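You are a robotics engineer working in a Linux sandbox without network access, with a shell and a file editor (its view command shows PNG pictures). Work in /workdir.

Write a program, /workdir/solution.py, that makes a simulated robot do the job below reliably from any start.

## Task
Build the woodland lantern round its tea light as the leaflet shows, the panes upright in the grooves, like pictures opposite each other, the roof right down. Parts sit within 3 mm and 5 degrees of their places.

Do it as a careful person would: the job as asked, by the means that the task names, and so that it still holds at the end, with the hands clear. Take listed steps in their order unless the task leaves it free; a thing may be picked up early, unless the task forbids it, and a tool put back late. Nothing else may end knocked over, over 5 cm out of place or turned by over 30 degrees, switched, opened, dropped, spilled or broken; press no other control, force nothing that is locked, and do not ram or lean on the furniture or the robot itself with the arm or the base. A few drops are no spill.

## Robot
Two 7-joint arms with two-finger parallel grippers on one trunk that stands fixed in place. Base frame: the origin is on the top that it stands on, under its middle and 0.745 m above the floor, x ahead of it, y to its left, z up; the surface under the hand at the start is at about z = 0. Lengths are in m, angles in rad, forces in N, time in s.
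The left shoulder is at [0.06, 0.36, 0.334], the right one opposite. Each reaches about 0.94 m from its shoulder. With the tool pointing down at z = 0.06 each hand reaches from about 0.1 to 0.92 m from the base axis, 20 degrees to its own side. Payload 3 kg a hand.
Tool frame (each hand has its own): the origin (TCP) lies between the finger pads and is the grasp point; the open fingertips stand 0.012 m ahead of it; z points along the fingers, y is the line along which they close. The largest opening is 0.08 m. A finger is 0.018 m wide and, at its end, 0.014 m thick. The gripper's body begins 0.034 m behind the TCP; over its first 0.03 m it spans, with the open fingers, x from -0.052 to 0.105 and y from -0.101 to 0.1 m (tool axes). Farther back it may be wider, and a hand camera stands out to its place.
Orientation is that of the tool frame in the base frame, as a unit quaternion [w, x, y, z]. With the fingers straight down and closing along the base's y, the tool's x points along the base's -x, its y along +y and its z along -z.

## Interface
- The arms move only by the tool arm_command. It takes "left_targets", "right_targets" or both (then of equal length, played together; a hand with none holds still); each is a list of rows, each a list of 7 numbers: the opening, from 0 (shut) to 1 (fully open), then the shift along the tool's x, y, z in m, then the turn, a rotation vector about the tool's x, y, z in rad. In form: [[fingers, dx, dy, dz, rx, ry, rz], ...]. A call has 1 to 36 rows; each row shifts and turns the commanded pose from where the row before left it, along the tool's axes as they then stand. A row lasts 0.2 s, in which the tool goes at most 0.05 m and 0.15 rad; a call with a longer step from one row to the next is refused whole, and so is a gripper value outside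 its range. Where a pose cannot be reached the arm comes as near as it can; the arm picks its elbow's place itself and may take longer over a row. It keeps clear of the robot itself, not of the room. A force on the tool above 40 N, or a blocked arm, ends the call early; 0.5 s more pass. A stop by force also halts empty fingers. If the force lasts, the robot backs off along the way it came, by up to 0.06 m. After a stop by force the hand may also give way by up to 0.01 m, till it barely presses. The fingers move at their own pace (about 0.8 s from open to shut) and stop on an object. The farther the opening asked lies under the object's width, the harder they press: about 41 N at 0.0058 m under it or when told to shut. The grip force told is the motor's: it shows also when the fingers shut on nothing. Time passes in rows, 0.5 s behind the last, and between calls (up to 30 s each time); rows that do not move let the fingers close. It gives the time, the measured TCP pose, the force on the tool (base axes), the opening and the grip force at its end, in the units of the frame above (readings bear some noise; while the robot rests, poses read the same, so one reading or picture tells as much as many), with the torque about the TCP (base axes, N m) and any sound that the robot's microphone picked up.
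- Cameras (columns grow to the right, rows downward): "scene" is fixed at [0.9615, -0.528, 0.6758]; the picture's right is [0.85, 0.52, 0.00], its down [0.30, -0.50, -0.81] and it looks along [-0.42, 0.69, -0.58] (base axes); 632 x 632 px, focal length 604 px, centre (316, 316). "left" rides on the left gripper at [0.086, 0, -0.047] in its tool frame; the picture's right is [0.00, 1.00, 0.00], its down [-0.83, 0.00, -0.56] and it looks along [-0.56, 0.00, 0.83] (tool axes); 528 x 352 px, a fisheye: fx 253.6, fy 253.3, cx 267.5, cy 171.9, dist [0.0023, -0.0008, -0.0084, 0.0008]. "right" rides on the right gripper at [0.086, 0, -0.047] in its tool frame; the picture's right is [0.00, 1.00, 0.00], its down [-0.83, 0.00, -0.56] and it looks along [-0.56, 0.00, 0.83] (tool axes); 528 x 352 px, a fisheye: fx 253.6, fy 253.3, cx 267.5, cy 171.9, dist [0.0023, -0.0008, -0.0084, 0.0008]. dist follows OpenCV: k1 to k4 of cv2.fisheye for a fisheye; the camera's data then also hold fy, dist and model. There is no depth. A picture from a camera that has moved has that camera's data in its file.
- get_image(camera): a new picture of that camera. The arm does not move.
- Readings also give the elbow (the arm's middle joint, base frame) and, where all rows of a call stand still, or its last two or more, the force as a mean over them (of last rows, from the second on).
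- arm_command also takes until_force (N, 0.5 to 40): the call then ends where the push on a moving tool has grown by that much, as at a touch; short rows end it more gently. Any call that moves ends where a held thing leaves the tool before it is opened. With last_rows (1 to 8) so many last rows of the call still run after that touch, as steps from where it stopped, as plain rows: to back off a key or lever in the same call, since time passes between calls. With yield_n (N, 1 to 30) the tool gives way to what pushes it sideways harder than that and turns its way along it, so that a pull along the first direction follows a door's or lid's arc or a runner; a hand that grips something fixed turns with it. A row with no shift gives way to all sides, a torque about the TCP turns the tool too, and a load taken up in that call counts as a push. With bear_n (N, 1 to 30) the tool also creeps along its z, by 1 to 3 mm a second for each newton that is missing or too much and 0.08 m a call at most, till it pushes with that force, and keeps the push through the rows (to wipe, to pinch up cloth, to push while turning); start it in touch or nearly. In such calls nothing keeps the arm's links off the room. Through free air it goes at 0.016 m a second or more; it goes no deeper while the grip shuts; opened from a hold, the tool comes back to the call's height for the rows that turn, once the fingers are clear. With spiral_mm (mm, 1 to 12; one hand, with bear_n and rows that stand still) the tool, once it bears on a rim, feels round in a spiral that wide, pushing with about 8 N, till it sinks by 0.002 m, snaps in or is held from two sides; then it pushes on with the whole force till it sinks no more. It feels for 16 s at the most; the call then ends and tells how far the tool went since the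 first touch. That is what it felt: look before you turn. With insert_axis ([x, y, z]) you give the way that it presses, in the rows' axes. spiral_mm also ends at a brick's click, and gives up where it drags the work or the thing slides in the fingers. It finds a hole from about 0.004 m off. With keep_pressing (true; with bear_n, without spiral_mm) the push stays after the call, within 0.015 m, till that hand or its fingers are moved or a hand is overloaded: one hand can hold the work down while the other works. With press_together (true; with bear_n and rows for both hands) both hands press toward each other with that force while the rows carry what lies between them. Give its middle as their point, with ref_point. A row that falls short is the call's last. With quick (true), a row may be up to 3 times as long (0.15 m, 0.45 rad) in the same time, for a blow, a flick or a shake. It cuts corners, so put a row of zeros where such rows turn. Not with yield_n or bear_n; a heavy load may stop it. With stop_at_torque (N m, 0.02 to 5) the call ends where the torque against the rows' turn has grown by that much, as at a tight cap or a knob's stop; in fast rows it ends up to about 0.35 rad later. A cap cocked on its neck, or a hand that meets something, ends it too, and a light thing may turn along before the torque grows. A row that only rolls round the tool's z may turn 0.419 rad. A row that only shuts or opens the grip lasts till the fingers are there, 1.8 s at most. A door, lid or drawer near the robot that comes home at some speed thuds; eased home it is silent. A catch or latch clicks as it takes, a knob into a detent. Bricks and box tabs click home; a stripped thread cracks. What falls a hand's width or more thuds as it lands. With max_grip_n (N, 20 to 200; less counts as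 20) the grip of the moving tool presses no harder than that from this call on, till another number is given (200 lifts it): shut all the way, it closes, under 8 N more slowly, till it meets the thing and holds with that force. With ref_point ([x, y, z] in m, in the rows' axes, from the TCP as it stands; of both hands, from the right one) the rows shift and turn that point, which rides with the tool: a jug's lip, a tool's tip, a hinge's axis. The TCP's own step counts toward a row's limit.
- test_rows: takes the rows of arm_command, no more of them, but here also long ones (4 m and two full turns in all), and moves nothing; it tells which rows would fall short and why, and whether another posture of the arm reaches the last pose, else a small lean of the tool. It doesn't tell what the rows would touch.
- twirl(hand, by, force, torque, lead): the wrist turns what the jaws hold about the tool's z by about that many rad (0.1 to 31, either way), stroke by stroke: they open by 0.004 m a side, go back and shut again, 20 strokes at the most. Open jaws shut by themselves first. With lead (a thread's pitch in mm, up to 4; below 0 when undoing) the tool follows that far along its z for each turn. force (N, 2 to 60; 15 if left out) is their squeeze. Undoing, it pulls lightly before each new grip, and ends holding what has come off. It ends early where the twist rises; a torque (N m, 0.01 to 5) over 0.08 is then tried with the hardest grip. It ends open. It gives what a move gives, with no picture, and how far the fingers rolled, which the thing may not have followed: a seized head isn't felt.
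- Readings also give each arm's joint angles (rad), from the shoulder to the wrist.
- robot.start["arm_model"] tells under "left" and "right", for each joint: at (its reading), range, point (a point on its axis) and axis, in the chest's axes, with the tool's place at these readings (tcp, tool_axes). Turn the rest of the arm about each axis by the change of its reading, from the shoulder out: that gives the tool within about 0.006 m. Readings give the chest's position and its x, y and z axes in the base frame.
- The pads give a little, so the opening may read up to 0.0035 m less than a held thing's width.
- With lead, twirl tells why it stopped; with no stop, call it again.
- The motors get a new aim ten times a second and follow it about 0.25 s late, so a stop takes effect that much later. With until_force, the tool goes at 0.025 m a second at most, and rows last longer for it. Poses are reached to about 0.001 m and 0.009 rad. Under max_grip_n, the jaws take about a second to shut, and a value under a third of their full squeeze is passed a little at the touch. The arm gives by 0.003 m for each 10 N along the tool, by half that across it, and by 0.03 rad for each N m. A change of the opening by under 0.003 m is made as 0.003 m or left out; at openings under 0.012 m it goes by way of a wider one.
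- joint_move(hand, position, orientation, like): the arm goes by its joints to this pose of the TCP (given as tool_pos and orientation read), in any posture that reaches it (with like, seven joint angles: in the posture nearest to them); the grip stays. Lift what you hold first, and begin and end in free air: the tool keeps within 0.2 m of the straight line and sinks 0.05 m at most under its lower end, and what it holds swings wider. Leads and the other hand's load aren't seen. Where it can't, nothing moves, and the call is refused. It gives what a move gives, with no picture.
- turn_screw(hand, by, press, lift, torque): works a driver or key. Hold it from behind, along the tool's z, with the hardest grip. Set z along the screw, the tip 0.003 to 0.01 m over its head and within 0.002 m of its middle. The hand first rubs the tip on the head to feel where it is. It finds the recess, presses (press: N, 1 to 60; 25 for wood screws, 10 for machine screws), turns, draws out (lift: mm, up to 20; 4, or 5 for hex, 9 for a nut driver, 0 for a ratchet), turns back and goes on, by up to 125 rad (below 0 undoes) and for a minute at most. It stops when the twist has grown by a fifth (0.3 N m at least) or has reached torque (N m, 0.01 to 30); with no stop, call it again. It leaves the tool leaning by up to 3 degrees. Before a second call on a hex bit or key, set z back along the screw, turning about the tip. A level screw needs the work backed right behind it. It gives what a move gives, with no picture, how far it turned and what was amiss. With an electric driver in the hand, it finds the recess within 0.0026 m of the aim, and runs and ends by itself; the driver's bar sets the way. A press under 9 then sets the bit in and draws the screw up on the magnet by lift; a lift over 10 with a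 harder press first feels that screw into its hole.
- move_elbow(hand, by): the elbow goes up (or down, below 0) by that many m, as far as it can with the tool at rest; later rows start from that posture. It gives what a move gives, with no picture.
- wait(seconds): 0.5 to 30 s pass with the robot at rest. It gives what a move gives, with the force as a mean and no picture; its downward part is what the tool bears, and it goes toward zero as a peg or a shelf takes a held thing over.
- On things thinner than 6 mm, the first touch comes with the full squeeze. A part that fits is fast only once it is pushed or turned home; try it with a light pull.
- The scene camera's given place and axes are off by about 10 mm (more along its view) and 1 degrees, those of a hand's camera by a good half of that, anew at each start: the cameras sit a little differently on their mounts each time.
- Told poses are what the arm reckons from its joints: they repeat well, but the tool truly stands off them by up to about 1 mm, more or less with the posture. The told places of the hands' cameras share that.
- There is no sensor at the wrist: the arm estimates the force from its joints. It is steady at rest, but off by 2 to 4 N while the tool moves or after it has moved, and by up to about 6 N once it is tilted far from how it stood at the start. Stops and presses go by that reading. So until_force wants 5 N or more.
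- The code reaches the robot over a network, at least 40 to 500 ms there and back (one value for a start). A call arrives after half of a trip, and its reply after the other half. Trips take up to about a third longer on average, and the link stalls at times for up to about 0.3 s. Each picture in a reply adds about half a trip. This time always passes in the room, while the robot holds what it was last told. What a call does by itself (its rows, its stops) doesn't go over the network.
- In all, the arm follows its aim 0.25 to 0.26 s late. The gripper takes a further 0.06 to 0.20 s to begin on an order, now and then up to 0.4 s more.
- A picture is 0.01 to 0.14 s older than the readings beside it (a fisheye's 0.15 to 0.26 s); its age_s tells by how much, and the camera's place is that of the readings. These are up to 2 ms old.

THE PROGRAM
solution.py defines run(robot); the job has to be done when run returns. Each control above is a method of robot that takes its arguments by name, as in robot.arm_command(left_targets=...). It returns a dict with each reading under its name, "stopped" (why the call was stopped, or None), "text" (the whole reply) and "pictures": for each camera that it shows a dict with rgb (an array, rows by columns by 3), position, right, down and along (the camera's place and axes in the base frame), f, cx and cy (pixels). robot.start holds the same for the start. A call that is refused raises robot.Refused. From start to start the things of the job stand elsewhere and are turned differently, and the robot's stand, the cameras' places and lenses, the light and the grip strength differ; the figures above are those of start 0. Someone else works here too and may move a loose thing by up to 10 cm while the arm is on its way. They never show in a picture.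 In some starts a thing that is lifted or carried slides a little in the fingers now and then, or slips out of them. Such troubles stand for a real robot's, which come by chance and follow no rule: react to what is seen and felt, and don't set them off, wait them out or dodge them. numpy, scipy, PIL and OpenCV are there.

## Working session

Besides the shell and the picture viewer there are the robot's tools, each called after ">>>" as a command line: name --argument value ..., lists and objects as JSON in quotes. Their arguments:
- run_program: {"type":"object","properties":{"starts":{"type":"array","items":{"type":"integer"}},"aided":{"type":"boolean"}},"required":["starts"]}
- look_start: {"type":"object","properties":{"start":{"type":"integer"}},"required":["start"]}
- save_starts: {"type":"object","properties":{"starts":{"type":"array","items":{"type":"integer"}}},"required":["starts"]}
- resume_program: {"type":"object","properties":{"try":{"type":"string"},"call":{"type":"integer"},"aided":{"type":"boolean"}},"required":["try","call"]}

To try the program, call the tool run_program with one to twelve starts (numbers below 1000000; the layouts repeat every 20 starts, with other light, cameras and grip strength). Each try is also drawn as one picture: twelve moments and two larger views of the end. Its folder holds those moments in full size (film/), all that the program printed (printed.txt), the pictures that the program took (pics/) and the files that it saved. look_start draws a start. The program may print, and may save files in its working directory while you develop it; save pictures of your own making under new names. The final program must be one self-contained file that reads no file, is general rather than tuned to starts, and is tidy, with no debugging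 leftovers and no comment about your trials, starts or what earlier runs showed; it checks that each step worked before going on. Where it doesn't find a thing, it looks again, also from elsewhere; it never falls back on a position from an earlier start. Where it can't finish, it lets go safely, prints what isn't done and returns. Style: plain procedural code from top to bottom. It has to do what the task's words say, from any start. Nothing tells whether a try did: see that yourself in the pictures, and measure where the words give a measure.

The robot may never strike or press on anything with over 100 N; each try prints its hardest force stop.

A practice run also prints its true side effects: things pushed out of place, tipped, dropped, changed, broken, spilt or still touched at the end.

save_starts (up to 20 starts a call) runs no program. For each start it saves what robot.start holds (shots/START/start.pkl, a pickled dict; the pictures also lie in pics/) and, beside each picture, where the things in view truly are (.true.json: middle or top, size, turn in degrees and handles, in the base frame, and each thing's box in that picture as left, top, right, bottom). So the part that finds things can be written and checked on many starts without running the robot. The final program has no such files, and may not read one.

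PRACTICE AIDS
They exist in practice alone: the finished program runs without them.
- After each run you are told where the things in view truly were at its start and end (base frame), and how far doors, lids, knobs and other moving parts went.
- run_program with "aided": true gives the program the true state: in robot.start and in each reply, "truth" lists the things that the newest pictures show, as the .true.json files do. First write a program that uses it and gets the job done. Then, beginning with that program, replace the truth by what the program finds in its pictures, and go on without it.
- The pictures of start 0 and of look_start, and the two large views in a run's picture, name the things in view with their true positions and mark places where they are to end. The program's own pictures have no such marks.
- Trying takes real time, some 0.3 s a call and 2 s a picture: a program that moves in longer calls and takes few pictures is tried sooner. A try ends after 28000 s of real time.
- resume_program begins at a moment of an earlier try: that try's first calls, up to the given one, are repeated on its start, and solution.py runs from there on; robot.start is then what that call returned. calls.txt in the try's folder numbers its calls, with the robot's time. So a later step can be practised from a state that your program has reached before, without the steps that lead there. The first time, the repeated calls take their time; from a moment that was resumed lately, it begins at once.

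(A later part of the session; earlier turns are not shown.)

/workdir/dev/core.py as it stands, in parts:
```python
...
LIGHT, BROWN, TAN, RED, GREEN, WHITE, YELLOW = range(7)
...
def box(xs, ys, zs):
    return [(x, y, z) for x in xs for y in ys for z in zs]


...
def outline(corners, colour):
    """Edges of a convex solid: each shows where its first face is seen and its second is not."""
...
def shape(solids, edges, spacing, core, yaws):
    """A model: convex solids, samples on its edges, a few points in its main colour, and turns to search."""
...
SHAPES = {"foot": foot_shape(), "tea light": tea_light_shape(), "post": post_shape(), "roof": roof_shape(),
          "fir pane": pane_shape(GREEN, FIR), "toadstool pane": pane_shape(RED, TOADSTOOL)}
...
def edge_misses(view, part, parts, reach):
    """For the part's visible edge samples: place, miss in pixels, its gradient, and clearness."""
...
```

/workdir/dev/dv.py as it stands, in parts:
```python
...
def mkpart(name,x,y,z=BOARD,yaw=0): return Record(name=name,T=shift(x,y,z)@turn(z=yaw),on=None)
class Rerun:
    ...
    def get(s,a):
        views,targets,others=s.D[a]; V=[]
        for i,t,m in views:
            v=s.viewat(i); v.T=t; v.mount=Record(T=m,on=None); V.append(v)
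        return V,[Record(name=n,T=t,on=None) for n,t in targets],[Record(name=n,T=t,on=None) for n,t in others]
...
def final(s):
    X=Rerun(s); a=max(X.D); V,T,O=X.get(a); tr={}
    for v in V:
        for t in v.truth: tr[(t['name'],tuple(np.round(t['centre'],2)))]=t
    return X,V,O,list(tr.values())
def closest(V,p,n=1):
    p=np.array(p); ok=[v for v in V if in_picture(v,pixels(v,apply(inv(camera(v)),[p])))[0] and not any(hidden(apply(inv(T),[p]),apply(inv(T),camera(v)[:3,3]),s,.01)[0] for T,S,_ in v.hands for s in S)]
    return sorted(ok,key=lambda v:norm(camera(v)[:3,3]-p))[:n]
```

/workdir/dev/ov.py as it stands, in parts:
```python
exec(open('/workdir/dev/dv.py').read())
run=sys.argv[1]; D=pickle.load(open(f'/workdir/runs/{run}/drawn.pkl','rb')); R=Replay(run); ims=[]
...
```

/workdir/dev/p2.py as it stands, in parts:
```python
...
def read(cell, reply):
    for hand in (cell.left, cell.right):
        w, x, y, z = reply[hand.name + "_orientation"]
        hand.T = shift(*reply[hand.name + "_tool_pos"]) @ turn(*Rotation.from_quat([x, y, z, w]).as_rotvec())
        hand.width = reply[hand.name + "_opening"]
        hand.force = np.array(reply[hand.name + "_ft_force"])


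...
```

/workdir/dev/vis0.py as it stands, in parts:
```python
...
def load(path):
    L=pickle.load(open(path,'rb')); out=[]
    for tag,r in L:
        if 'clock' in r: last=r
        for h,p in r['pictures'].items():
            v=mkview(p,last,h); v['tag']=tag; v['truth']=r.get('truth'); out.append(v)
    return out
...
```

View /workdir/pics/a.png

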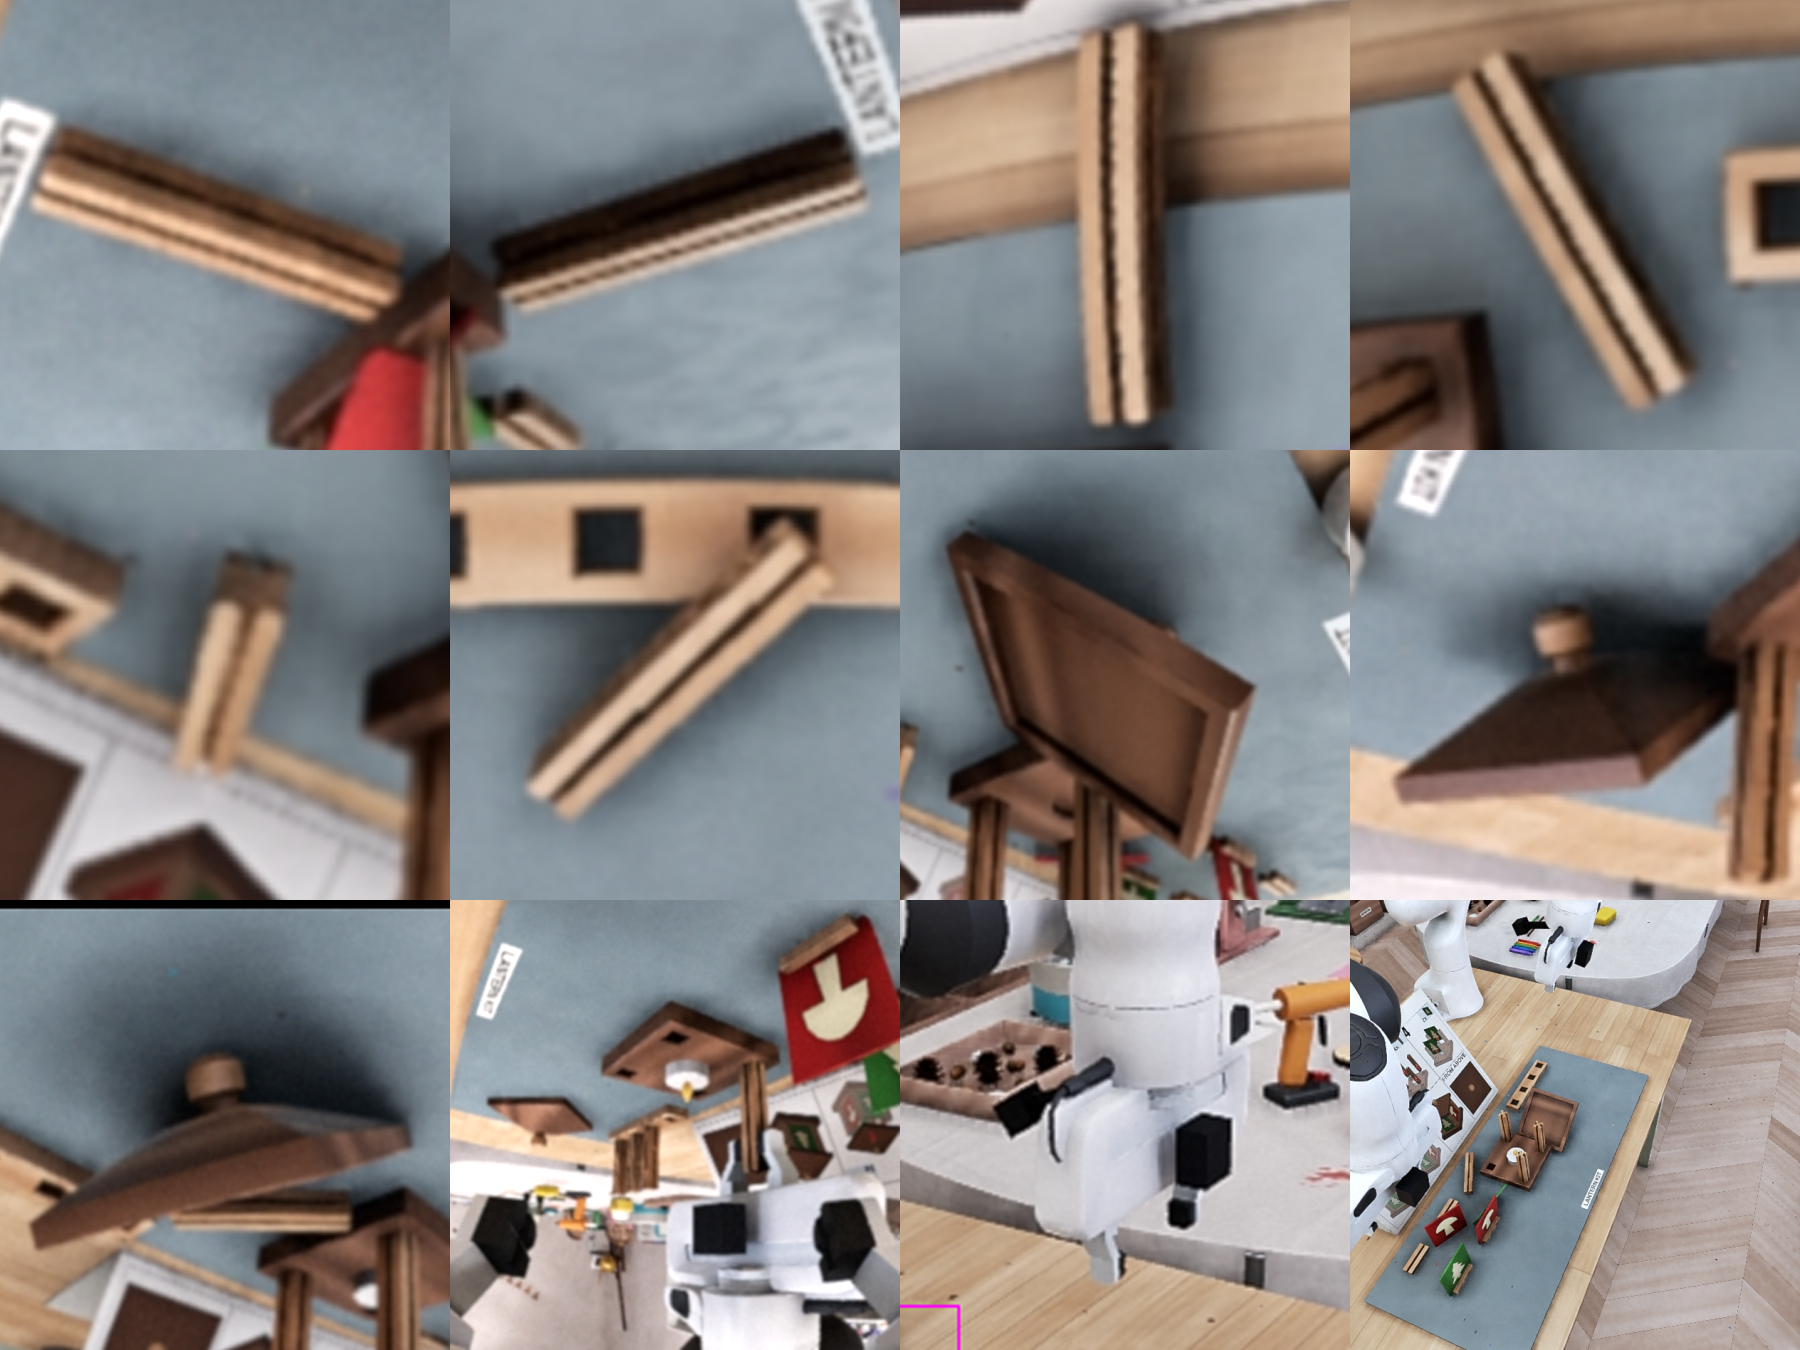

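```bash
cd /workdir && cat > dev/moved.py <<'E'
import sys,glob,pickle,numpy as np
for d in sorted(sum([glob.glob(f'/workdir/runs/{a}*') for a in sys.argv[1:]],[])):
    L=pickle.load(open(d+'/log.pkl','rb')); last={}; held=False; out=[]
    for i,(k,kw,r) in enumerate(L):
        for t in r.get('truth') or []:
            n=t['name']
            if n in('electric tea light','lantern roof','lantern foot','lantern leaflet','lantern kit board'):
                c=np.array(t['centre'])
                if n in last and np.linalg.norm(c-last[n])>.006 and abs(c[2]-last[n][2])<.003 and c[2]<.04+('leaf' in n): out.append((i,n,last[n].tolist(),c.tolist()))
                last[n]=c
    if out: print(d[14:],out)
E
python3 dev/moved.py 010 012 013 014; cat > dev/t5.py <<'E'
exec(open('/workdir/dev/dv.py').read())
X,V,O,tr=final('014_start51'); F=np.array([.54,0,0])
for nm,c,h in [('rack',(.46,.215),(.016,.088)),('stand',(.465,-.165),(.008,.022)),('stand',(.56,-.165),(.008,.022))]:
  for it in range(1):
    res=[]
    for hx in np.arange(h[0]-.004,h[0]+.0041,.001):
      for hy in np.arange(h[1]-.006,h[1]+.0061,.001):
        for hz in (.010,.012,.014):
            b=box((-hx,hx),(-hy,hy),(0,hz)); SHAPES['h']=shape([b],outline(b,WHITE),.004,None,None)
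            p=mkpart('h',*c); m=np.concatenate([np.minimum(abs(mi),2)*1+(cl<.1) for v in closest(V,np.r_[c,.02],4) for _,mi,_,cl in [edge_misses(v,p,O,2)]]); res.append((m.mean(),hx,hy,hz))
    print(nm,np.array(sorted(res)[:3])*(1,1e3,1e3,1e3))
E
python3 dev/t5.py; python3 - <<'E'
import pickle
L=pickle.load(open('/workdir/runs/014_start51/log.pkl','rb')); m=L[0][2]['arm_model']
for h in('left','right'): print(h,[j['range'] for j in m[h]['joints']] if isinstance(m[h],dict) and 'joints' in m[h] else m[h])
E
```

```text
rack [[ 0.586 16.    86.    10.   ]
 [ 0.616 16.    85.    12.   ]
 [ 0.617 16.    86.    12.   ]]
stand [[ 0.403  9.    28.    10.   ]
 [ 0.439 10.    28.    10.   ]
 [ 0.45  10.    27.    10.   ]]
stand [[ 0.516 10.    27.    10.   ]
 [ 0.553 10.    28.    10.   ]
 [ 0.621 10.    26.    10.   ]]
left {'at': [0.01553, -0.28746, 0.3166, 2.42863, 0.10455, 0.98925, 0.25901], 'range': [[-2.86234, 2.86234], [-1.72788, 1.72788], [-2.86234, 2.86234], [0.10472, 3.03687], [-2.86234, 2.86234], [-0.57596, 3.12414], [-3.64774, 2.07694]], 'point': [[0.06, 0.36, 0.0], [0.06, 0.36, 0.0], [-0.0296, 0.3614, 0.3031], [0.0452, 0.3345, 0.3253], [0.3965, 0.2314, 0.183], [0.3965, 0.2314, 0.183], [0.4815, 0.2087, 0.076]], 'axis': [[0.0, 0.0, -1.0], [0.0156, 0.9999, 0.0], [0.2834, -0.0044, -0.959], [0.3133, 0.9455, 0.0883], [-0.8072, 0.2162, 0.5492], [0.2594, 0.9658, 0.0011], [-0.0005, -0.001, 1.0]], 'slides': [False, False, False, False, False, False, False], 'tcp': [0.4815, 0.2088, -0.024], 'tool_axes': [[-1.0, 0.0034, -0.0005], [0.0034, 1.0, 0.001], [0.0005, 0.001, -1.0]]}
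right {'at': [1.11736, -0.33999, -0.7285, 2.45236, -0.27314, 0.96447, 0.57648], 'range': [[-2.86234, 2.86234], [-1.72788, 1.72788], [-2.86234, 2.86234], [0.10472, 3.03687], [-2.86234, 2.86234], [-0.57596, 3.12414], [-3.64774, 2.07694]], 'point': [[0.06, -0.36, 0.0], [0.06, -0.36, 0.0], [0.0138, -0.4547, 0.298], [0.0886, -0.4266, 0.3185], [0.4034, -0.2486, 0.1652], [0.4034, -0.2486, 0.1652], [0.4772, -0.2006, 0.0582]], 'axis': [[0.0, 0.0, 1.0], [-0.8989, 0.4381, 0.0], [-0.1461, -0.2997, 0.9428], [-0.3958, 0.8911, 0.222], [0.6894, 0.448, -0.5693], [-0.5447, 0.8386, 0.0003], [0.0003, 0.0005, -1.0]], 'slides': [False, False, False, False, False, False, False], 'tcp': [0.4773, -0.2006, -0.0418], 'tool_axes': [[-1.0, 0.0005, -0.0003], [0.0005, 1.0, 0.0005], [0.0003, 0.0005, -1.0]]}
```

```bash
cd /workdir && ls && ls dev runs && cat dev/mk.sh && wc -l dev/*.py && cat dev/p1.py
```

```text
dev
pics
runs
shots
solution.py
start0
dev:
base.py
core.py
dv.py
ev.py
exp1.py
m0.pkl
mk.sh
mont.py
moved.py
ov.py
p1.py
p2.py
show.py
st.py
t1.py
t2.py
t3.py
t4.py
t5.py
tail.py
tl.py
vis0.py
z.py

runs:
009_start10
009_start13
009_start17
009_start18
009_start3
009_start6
010_start6
012_start20
012_start21
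012_start22
013_start21
013_start23
013_start24
013_start25
013_start26
013_start27
013_start28
013_start29
013_start30
013_start31
013_start32
013_start33
014_start40
014_start41
014_start42
014_start43
014_start44
014_start45
014_start46
014_start47
014_start48
014_start49
014_start50
014_start51
cd /workdir; cat dev/p1.py dev/p2.py > dev/core.py; cat dev/core.py dev/tail.py > solution.py; python3 -c "exec(open('solution.py').read())"
    52 dev/base.py
   889 dev/core.py
    62 dev/dv.py
     9 dev/ev.py
    33 dev/exp1.py
    14 dev/mont.py
    11 dev/moved.py
    13 dev/ov.py
   399 dev/p1.py
   490 dev/p2.py
    10 dev/show.py
    11 dev/st.py
    21 dev/t1.py
    21 dev/t2.py
    26 dev/t3.py
    25 dev/t4.py
    11 dev/t5.py
    35 dev/tail.py
    14 dev/tl.py
   104 dev/vis0.py
    24 dev/z.py
  2274 total
"""Builds the woodland lantern: tea light, four posts, four panes, roof.

Every part has a small solid model.  Its edges are fitted to the pictures of the
hand cameras, which are first calibrated on the lantern's foot.  One hand sets a
part in while the other hand watches from the side.

Poses are 4 x 4 matrices in the base frame.  A part's origin is the middle of
its underside, with z up; a pane's x runs along its width.
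"""
from types import SimpleNamespace as Record

import cv2
import numpy as np
from numpy.linalg import inv, norm
from scipy.spatial import ConvexHull
from scipy.spatial.transform import Rotation

BOARD = 0.009           # height of the kit board
QUARTER = np.pi / 2
LIGHT, BROWN, TAN, RED, GREEN, WHITE, YELLOW = range(7)


# ---------------------------------------------------------------- poses

def shift(x=0.0, y=0.0, z=0.0):
    T = np.eye(4)
    T[:3, 3] = x, y, z
    return T


def turn(x=0.0, y=0.0, z=0.0):
    T = np.eye(4)
    T[:3, :3] = Rotation.from_rotvec([x, y, z]).as_matrix()
    return T


def step(six):
    return shift(*six[:3]) @ turn(*six[3:])


def offset(A, B):
    """The shift and rotation vector that lead from pose A to pose B, in A's axes."""
    D = inv(A) @ B
    return np.r_[D[:3, 3], Rotation.from_matrix(D[:3, :3]).as_rotvec()]


def apply(T, points):
    return np.asarray(points) @ T[:3, :3].T + T[:3, 3]


def unit(v):
    return v / (norm(v, axis=-1, keepdims=True) + 1e-12)


def heading(T):
    return np.arctan2(T[1, 0], T[0, 0])


def spread(x, y, z, about_x, about_y, about_z):
    """Six spreads given in mm and mrad."""
    return np.array([x, y, z, about_x, about_y, about_z]) / 1000


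def world(frame):
    """A frame's pose T is told in the frame that it is on, if any."""
    return frame.T if frame.on is None else world(frame.on) @ frame.T


SIDES = [turn(z=k * QUARTER) for k in range(4)]
MOUNT = shift(0.086, 0, -0.047) @ turn(-0.467, -0.467, 1.520)    # a hand camera in its tool frame, as designed
ARM_SPREAD = spread(0.6, 0.6, 0.6, 2, 2, 2)                      # how far a tool stands off its told pose


# ---------------------------------------------------------------- models of the parts

def rings(levels, sides=4):
    """Corners of an upright solid, from its half width at several heights."""
    angles = (np.arange(sides) + 0.5) * 2 * np.pi / sides
    wide = 1 / np.cos(np.pi / sides)
    return [(r * wide * np.cos(a), r * wide * np.sin(a), z) for r, z in levels for a in angles]


def box(xs, ys, zs):
    return [(x, y, z) for x in xs for y in ys for z in zs]


def planes(corners):
    return np.unique(ConvexHull(corners).equations.round(7), axis=0)


def outline(corners, colour):
    """Edges of a convex solid: each shows where its first face is seen and its second is not."""
    corners = np.array(corners)
    hull = ConvexHull(corners)
    edges = []
    for face, triangle, neighbours in zip(hull.equations, hull.simplices, hull.neighbors):
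        for k, other in enumerate(hull.equations[neighbours]):
            a, b = corners[np.delete(triangle, k)]
            if np.cross(face[:3], other[:3]) @ (b - a) < 0:
                a, b = b, a
            if face[:3] @ other[:3] < 0.9999 and norm(b - a) > 0.0025:
                edges.append((a, b, face, other, colour))
    return edges


def marks(line, normal, colour, places=(np.eye(4),)):
    """Edges along a line on a face, with the colour on its left."""
    edges = []
    for T in places:
        points, n = apply(T, line), T[:3, :3] @ normal
        edges += [(a, b, np.r_[n, -n @ a], np.zeros(4), colour) for a, b in zip(points, points[1:])]
    return edges


def shape(solids, edges, spacing, core, yaws):
    """A model: convex solids, samples on its edges, a few points in its main colour, and turns to search."""
    samples = []
    for a, b, front, back, colour in edges:
        count = max(1, round(norm(b - a) / spacing))
        samples += [(a + (b - a) * (k + 0.5) / count, unit(b - a), front, back, colour) for k in range(count)]
    order = np.argsort(np.arange(len(samples)) * 0.618034 % 1)
    points, tangents, front, back, colours = (np.array(column)[order] for column in zip(*samples))
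    corners = np.concatenate(solids)
    return Record(solids=[planes(s) for s in solids], corners=corners, middle=(0, 0, corners[:, 2].max() / 2),
                  points=points, tangents=tangents, front=front, back=back, colours=colours, core=core, yaws=yaws,
                  spacing=spacing)


def foot_shape():
    block = rings([(0.058, 0), (0.058, 0.0185), (0.0565, 0.020)])
    socket = rings([(0.0086, 0.0195)])[::-1]
    sockets = marks(socket + socket[:1], (0, 0, 1), LIGHT, [T @ shift(0.04, 0.04) for T in SIDES])
    return shape([block], outline(block, BROWN) + sockets, 0.004,
                 (BROWN, rings([(0.028, 0.02)], 8)), np.arange(18) * QUARTER / 18)


def tea_light_shape():
    body = rings([(0.0165, 0), (0.0185, 0.0025), (0.0185, 0.019)], 24)
    flame = rings([(0.0025, 0.019), (0.0045, 0.024), (0.0038, 0.029), (0.0008, 0.038)], 6)
    rim = rings([(0.0185, 0.019)], 24)
    edges = outline(body, WHITE) + marks(rim + rim[:1], (0, 0, 1), WHITE) + 3 * outline(flame, YELLOW)
    return shape([body, flame], edges, 0.003, (WHITE, rings([(0.012, 0.019)], 8)), [0])


def post_shape():
    bar = rings([(0.008, 0), (0.008, 0.0975), (0.0075, 0.1)])
    grooves = (marks([(0.008, 0.0018, 0.097), (0.008, 0.0018, 0)], (1, 0, 0), LIGHT, SIDES)
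               + marks([(0.008, -0.0018, 0), (0.008, -0.0018, 0.097)], (1, 0, 0), LIGHT, SIDES))
    notch = [(0.0075, -0.0027, 0.1), (0.0037, -0.0027, 0.1), (0.0037, 0.0027, 0.1), (0.0075, 0.0027, 0.1)]
    edges = outline(bar, TAN) + grooves + marks(notch, (0, 0, 1), LIGHT, SIDES)
    return shape([bar], edges, 0.003,
                 (TAN, box((-0.005, 0.005), (-0.005, 0.005), (0.05, 0.085))), np.arange(6) * QUARTER / 6)


def pane_shape(colour, half_picture):
    plate = box((-0.036, 0.036), (-0.0015, 0.0015), (0.002, 0.082)) + box((-0.0347, 0.0347), (-0.0015, 0.0015), (0,))
    right = np.array([(x, 1.5, z) for x, z in half_picture]) / 1000
    picture = np.concatenate([right[::-1], right[1:] * (-1, 1, 1), right[-1:]])
    return shape([plate], outline(plate, colour) + marks(picture, (0, 1, 0), colour, SIDES[::2]), 0.003,
                 (colour, [(0, 0, 0.080), (0, 0, 0.076)]), np.arange(36) * np.pi / 36)


def roof_shape():
    cap = rings([(0.058, 0), (0.058, 0.012), (0.008, 0.036)])
    knob = rings([(0.009, 0.042), (0.0105, 0.044), (0.0105, 0.052), (0.009, 0.054)], 12)
    return shape([cap, knob], outline(cap, BROWN) + outline(knob, LIGHT), 0.004,
                 (BROWN, rings([(0.04, 0.02)], 8)), np.arange(18) * QUARTER / 18)


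FIR = [(0, 70), (12, 52), (7, 52), (17.5, 37), (10, 37), (22.5, 19.7), (4.4, 19.7), (4.4, 11.5)]    # half pictures, mm
TOADSTOOL = [(0, 67), (8.8, 65), (16, 59.2), (21, 51.2), (23, 40.2), (6.3, 40.2), (9, 13.5)]
SHAPES = {"foot": foot_shape(), "tea light": tea_light_shape(), "post": post_shape(), "roof": roof_shape(),
          "fir pane": pane_shape(GREEN, FIR), "toadstool pane": pane_shape(RED, TOADSTOOL)}


def gripper_solids(opening):
    """The hand's body and fingers in the tool frame, for what they hide."""
    solids = [box((-0.032, 0.032), (-0.101, 0.101), (-0.1, -0.034))]
    for side in (-1, 1):
        inner = side * opening / 2
        solids.append(box((-0.009, 0.009), (inner, inner + side * 0.014), (-0.008, 0.012)))
        solids.append(box((-0.011, 0.011), (inner + side * 0.004, inner + side * 0.028), (-0.034, -0.008)))
    return [planes(s) for s in solids]


# ---------------------------------------------------------------- pictures

def ramp(value, low, high):
    return np.clip((value - low) / (high - low), 0, 1)


def colour_maps(image):
    """How much each pixel looks like each colour of the kit."""
    r, g, b = np.log(image + 8).transpose(2, 0, 1)
    warm, sunny = r - g, g - b
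    wood = ramp(warm, 0.0, 0.15) * ramp(warm, 0.95, 0.7)
    return np.array([ramp(r, 3.2, 5.6) * 2,
                     wood * ramp(warm - 0.7 * sunny, 0.04, 0.16),
                     wood * ramp(sunny - 0.5 * warm, 0.0, 0.1) * ramp(g, 5.3, 5.05),
                     ramp(warm, 0.55, 1.0),
                     ramp(warm, -0.2, -0.5) * ramp(sunny, 0.05, 0.3),
                     ramp(np.minimum(r, b), 5.2, 5.4),
                     ramp(sunny - warm, 0.12, 0.35) * ramp(warm, -0.05, 0.1)], np.float32)


def make_view(picture, tool, mount, gain, hands):
    image = cv2.GaussianBlur(picture["rgb"].astype(np.float32) * np.float32(gain), (0, 0), 0.6)
    maps = colour_maps(image)
    rows, columns = image.shape[:2]
    return Record(T=tool, told=tool, on=None, mount=mount, image=image, maps=maps, hands=hands,
                  focal=np.array([picture["f"], picture["fy"]]), dist=picture["dist"],
                  centre=np.array([picture["cx"], picture["cy"]]), size=np.array([columns, rows]))


def camera(view):
    return view.T @ view.mount.T


def pixels(view, points):
    """Where points given in the camera's frame show in its fisheye picture."""
    radius = np.hypot(points[..., 0], points[..., 1]) + 1e-12
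    angle = np.arctan2(radius, points[..., 2])
    bent = angle * np.polyval([*view.dist[::-1], 1], np.minimum(angle, 1.3) ** 2)
    return points[..., :2] * (bent / radius)[..., None] * view.focal + view.centre


def in_picture(view, uv):
    return ((uv > 3) & (uv < view.size - 4)).all(axis=-1) & (norm(uv - view.centre, axis=-1) < 260)


def map_values(view, colours, uv):
    u, v = np.moveaxis(np.clip(np.rint(uv), 0, view.size - 1).astype(int), -1, 0)
    return view.maps[colours, v, u]


def showing(model, eyes, count=None):
    """Which edge samples are on the outline or on a face well seen, from eyes in the model's frame."""
    front, back = model.front[:count], model.back[:count]
    least = np.outer(norm(eyes - model.middle, axis=1), np.where(back.any(axis=1), 0, 0.25))
    eyes = np.c_[eyes, np.ones(len(eyes))]
    return (eyes @ front.T > least) & (eyes @ back.T <= 0)


def hidden(points, eye, solid, margin):
    """Which points lie in or behind a convex solid, grown by margin."""
    start = solid[:, :3] @ eye + solid[:, 3] - margin
    slope = (points - eye) @ solid[:, :3].T
    slope[slope == 0] = 1e-12
    crossing = -start / slope
    enter = np.where(slope < 0, crossing, 0).max(axis=1)
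    leave = np.where(slope > 0, crossing, 1).min(axis=1)
    return np.maximum(enter, 0) < np.minimum(leave, 1)


def visible_edges(view, part, parts):
    """The part's edge samples that the view should show: points, tangents and colours."""
    model, T, lens = SHAPES[part.name], world(part), camera(view)
    keep = showing(model, apply(inv(T), [lens[:3, 3]]))[0]
    points, tangents = apply(T, model.points), model.tangents @ T[:3, :3].T
    uv, next_uv = (pixels(view, apply(inv(lens), p)) for p in (points, points + tangents * model.spacing))
    keep &= in_picture(view, uv) & (norm(next_uv - uv, axis=1) > np.linspace(0.3, 3, len(uv)))
    blockers = [(world(other), SHAPES[other.name].solids, 0.0015) for other in parts if other is not part]
    for place, solids, margin in blockers + [(T, model.solids, -0.0008)] + view.hands:
        back = inv(place)
        for solid in solids:
            keep[keep] = ~hidden(apply(back, points[keep]), apply(back, lens[:3, 3]), solid, margin)
    return points[keep], tangents[keep], model.colours[keep]


def nearest_edges(view, uv, normals, colours, reach):
    """Along each normal, how far off the best edge of that colour lies, and how clear it is."""
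    steps = np.arange(-reach - 2, reach + 2.1, 0.5)
    line = uv[:, None] + normals[:, None] * steps[:, None]
    across = normals[:, None, ::-1] * (-1, 1)
    profile = sum(cv2.remap(view.image, np.float32(line + k * across), None, cv2.INTER_CUBIC,
                            borderMode=cv2.BORDER_REPLICATE) for k in (-1, 0, 1)) / 3
    likeness = colour_maps(np.maximum(profile, 0))[colours, np.arange(len(uv))]
    contrast = np.clip(likeness[:, :-8] - likeness[:, 8:], 0, 1)
    shaded = colours == WHITE       # white takes any shade, so any step counts
    contrast[shaded] = ramp(norm(profile[:, :-8] - profile[:, 8:], axis=2), 10, 80)[shaded]
    slope = norm(profile[:, 2:] - profile[:, :-2], axis=2)
    before, here, after = slope[:, 2:-4], slope[:, 3:-3], slope[:, 4:-2]
    clear = np.where((here >= before) & (here > after), contrast * here / (here + 10), 0)
    best = np.arange(len(uv)), (clear * np.exp(-0.5 * (steps[4:-4] / reach) ** 2)).argmax(axis=1)
    bend = np.minimum(before - 2 * here + after, -1e-6)[best]
    return steps[4:-4][best[1]] + 0.25 * np.clip((before - after)[best] / bend, -1, 1), clear[best]


def edge_misses(view, part, parts, reach):
    """For the part's visible edge samples: place, miss in pixels, its gradient, and clearness."""
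    points, tangents, colours = visible_edges(view, part, parts)
    if not len(points):
        return points, np.zeros(0), points, np.zeros(0)
    back = inv(camera(view))
    uv = pixels(view, apply(back, points))
    motion = np.stack([pixels(view, apply(back, points + d)) - uv for d in np.eye(3) * 1e-6], axis=2) / 1e-6
    normals = unit(np.einsum("nij,nj->ni", motion, tangents))[:, ::-1] * (-1, 1)
    misses, clear = nearest_edges(view, uv, normals, colours, reach)
    return points, misses, np.einsum("ni,nij->nj", normals, motion), clear


def matches(views, part, parts):
    """For each visible edge sample of the part, whether it shows where it is expected."""
    _, misses, _, clear = map(np.concatenate, zip(*[edge_misses(v, part, parts, 2) for v in views]))
    return (abs(misses) < 1.2) & (clear > 0.1)


def support(views, part, parts):
    matched = matches(views, part, parts)
    return matched.sum() / max(len(matched), 15)


def fit(views, targets, parts, free, reaches=(4, 3, 2, 1.5)):
    """Moves frames till the targets' edges lie on those in the pictures.

    free lists (frame, expected pose, six spreads about it); parts may hide the targets.
    """
    stiffness = np.concatenate([1 / np.maximum(spread, 1e-6) ** 2 for _, _, spread in free])
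    for reach in reaches:
        rows = []
        for view in views:
            for part in targets:
                points, misses, gradient, clear = edge_misses(view, part, parts, reach)
                slopes = np.zeros((len(points), len(free), 6))
                for k, (frame, _, _) in enumerate(free):
                    sign = (frame is part or frame is part.on) - (frame is view or frame is view.mount)
                    if sign:
                        T = camera(view) if frame is view.mount else world(frame)
                        lever = np.cross(points - T[:3, 3], gradient)
                        slopes[:, k] = sign * np.c_[gradient @ T[:3, :3], lever @ T[:3, :3]]
                rows.append((slopes.reshape(-1, stiffness.size), misses, ramp(clear, 0.05, 0.4)))
        slopes, misses, trust = map(np.concatenate, zip(*rows))
        astray = np.concatenate([offset(expected, frame.T) for frame, expected, _ in free])
        change = np.zeros(stiffness.size)
        for scale in np.geomspace(reach, max(0.5, reach / 5), 6):
            weighted = slopes.T * trust / (1 + ((misses - slopes @ change) / scale) ** 2) ** 2
            change = np.linalg.solve(weighted @ slopes + np.diag(stiffness), weighted @ misses - stiffness * astray)
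        for (frame, _, _), six in zip(free, change.reshape(-1, 6)):
            frame.T = frame.T @ step(six)


def scores(views, model, poses, samples):
    """For many poses at once, the mean contrast in the part's colours across its edges."""
    total, count = np.zeros(len(poses)), np.zeros(len(poses))
    for view in views:
        for first in range(0, len(poses), 3000):
            local = inv(camera(view)) @ poses[first:first + 3000]
            R, p = local[:, :3, :3], local[:, :3, 3]
            m, n = np.nonzero(showing(model, -np.einsum("mji,mj->mi", R, p), samples))
            points = np.einsum("kij,kj->ki", R[m], model.points[n]) + p[m]
            out = np.cross(unit(points), np.einsum("kij,kj->ki", R[m], model.tangents[n]))
            inner, outer = (pixels(view, points + unit(out) * gap) for gap in (-0.002, 0.002))
            weight = in_picture(view, inner) * norm(out, axis=1) / norm(points, axis=1)
            contrast = map_values(view, model.colours[n], inner) - map_values(view, model.colours[n], outer)
            total += np.bincount(first + m, np.clip(contrast, -0.3, 0.7) * weight, len(poses))
            count += np.bincount(first + m, weight, len(poses))
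    return total / np.maximum(count, 0.4 * count.max() + 1)


def best_poses(views, model, poses):
    """The likeliest of many poses, best first: quick ratings thin them out for a full one."""
    for keep, share in ((5000, 0.1), (1000, 0.3), (1000, 1)):
        if len(poses) > keep or share == 1:
            poses = poses[np.argsort(-scores(views, model, poses, int(share * len(model.points))))[:keep]]
    return poses


def search(views, name, parts, count=1, near=None):
    """Looks over the table, or near a point, for parts of this name other than the known parts."""
    model = SHAPES[name]
    colour, core = model.core
    places = np.mgrid[0.28:0.82:0.003, -0.56:0.6:0.003, BOARD:1].reshape(3, -1).T
    if near is not None:
        places = places[norm(places[:, :2] - near[:2], axis=1) < 0.045]
    for other in parts:
        inside = apply(inv(world(other)), places)[:, :2]
        room = SHAPES[other.name].corners[:, :2].max(axis=0) + model.corners[:, 1].max() * 0.8
        places = places[(abs(inside) > room).any(axis=1)]
    total, seen = np.zeros(len(places)), np.zeros(len(places))
    for view in views:
        uv = pixels(view, apply(inv(camera(view)), places[:, None] + core))
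        total += (map_values(view, colour, uv) * in_picture(view, uv)).sum(axis=1)
        seen += in_picture(view, uv).sum(axis=1)
    places = places[total > 0.35 * np.maximum(seen, len(core) * len(views) / 2)]
    poses = np.tile([turn(z=yaw) for yaw in model.yaws], (len(places), 1, 1))
    poses[:, :3, 3] = np.repeat(places, len(model.yaws), axis=0)
    poses = best_poses(views, model, poses) if len(poses) else poses
    found = []
    for _ in range(2 * count + 2):
        if not len(poses):
            break
        part = Record(name=name, T=poses[0], on=None, seat=None)
        poses = poses[norm(poses[:, :3, 3] - part.T[:3, 3], axis=1) > 0.012]
        close = sorted(views, key=lambda view: norm(camera(view)[:3, 3] - part.T[:3, 3]))[:4]
        fit(close, [part], parts + found, [(part, part.T, spread(4, 4, 1, 5, 5, 100))])
        part.share = support(close, part, parts + found)
        if part.share > 0.35 and all(norm(part.T[:3, 3] - other.T[:3, 3]) > 0.015 for other in found):
            found.append(part)
    return sorted(found, key=lambda part: -part.share)[:count]
```

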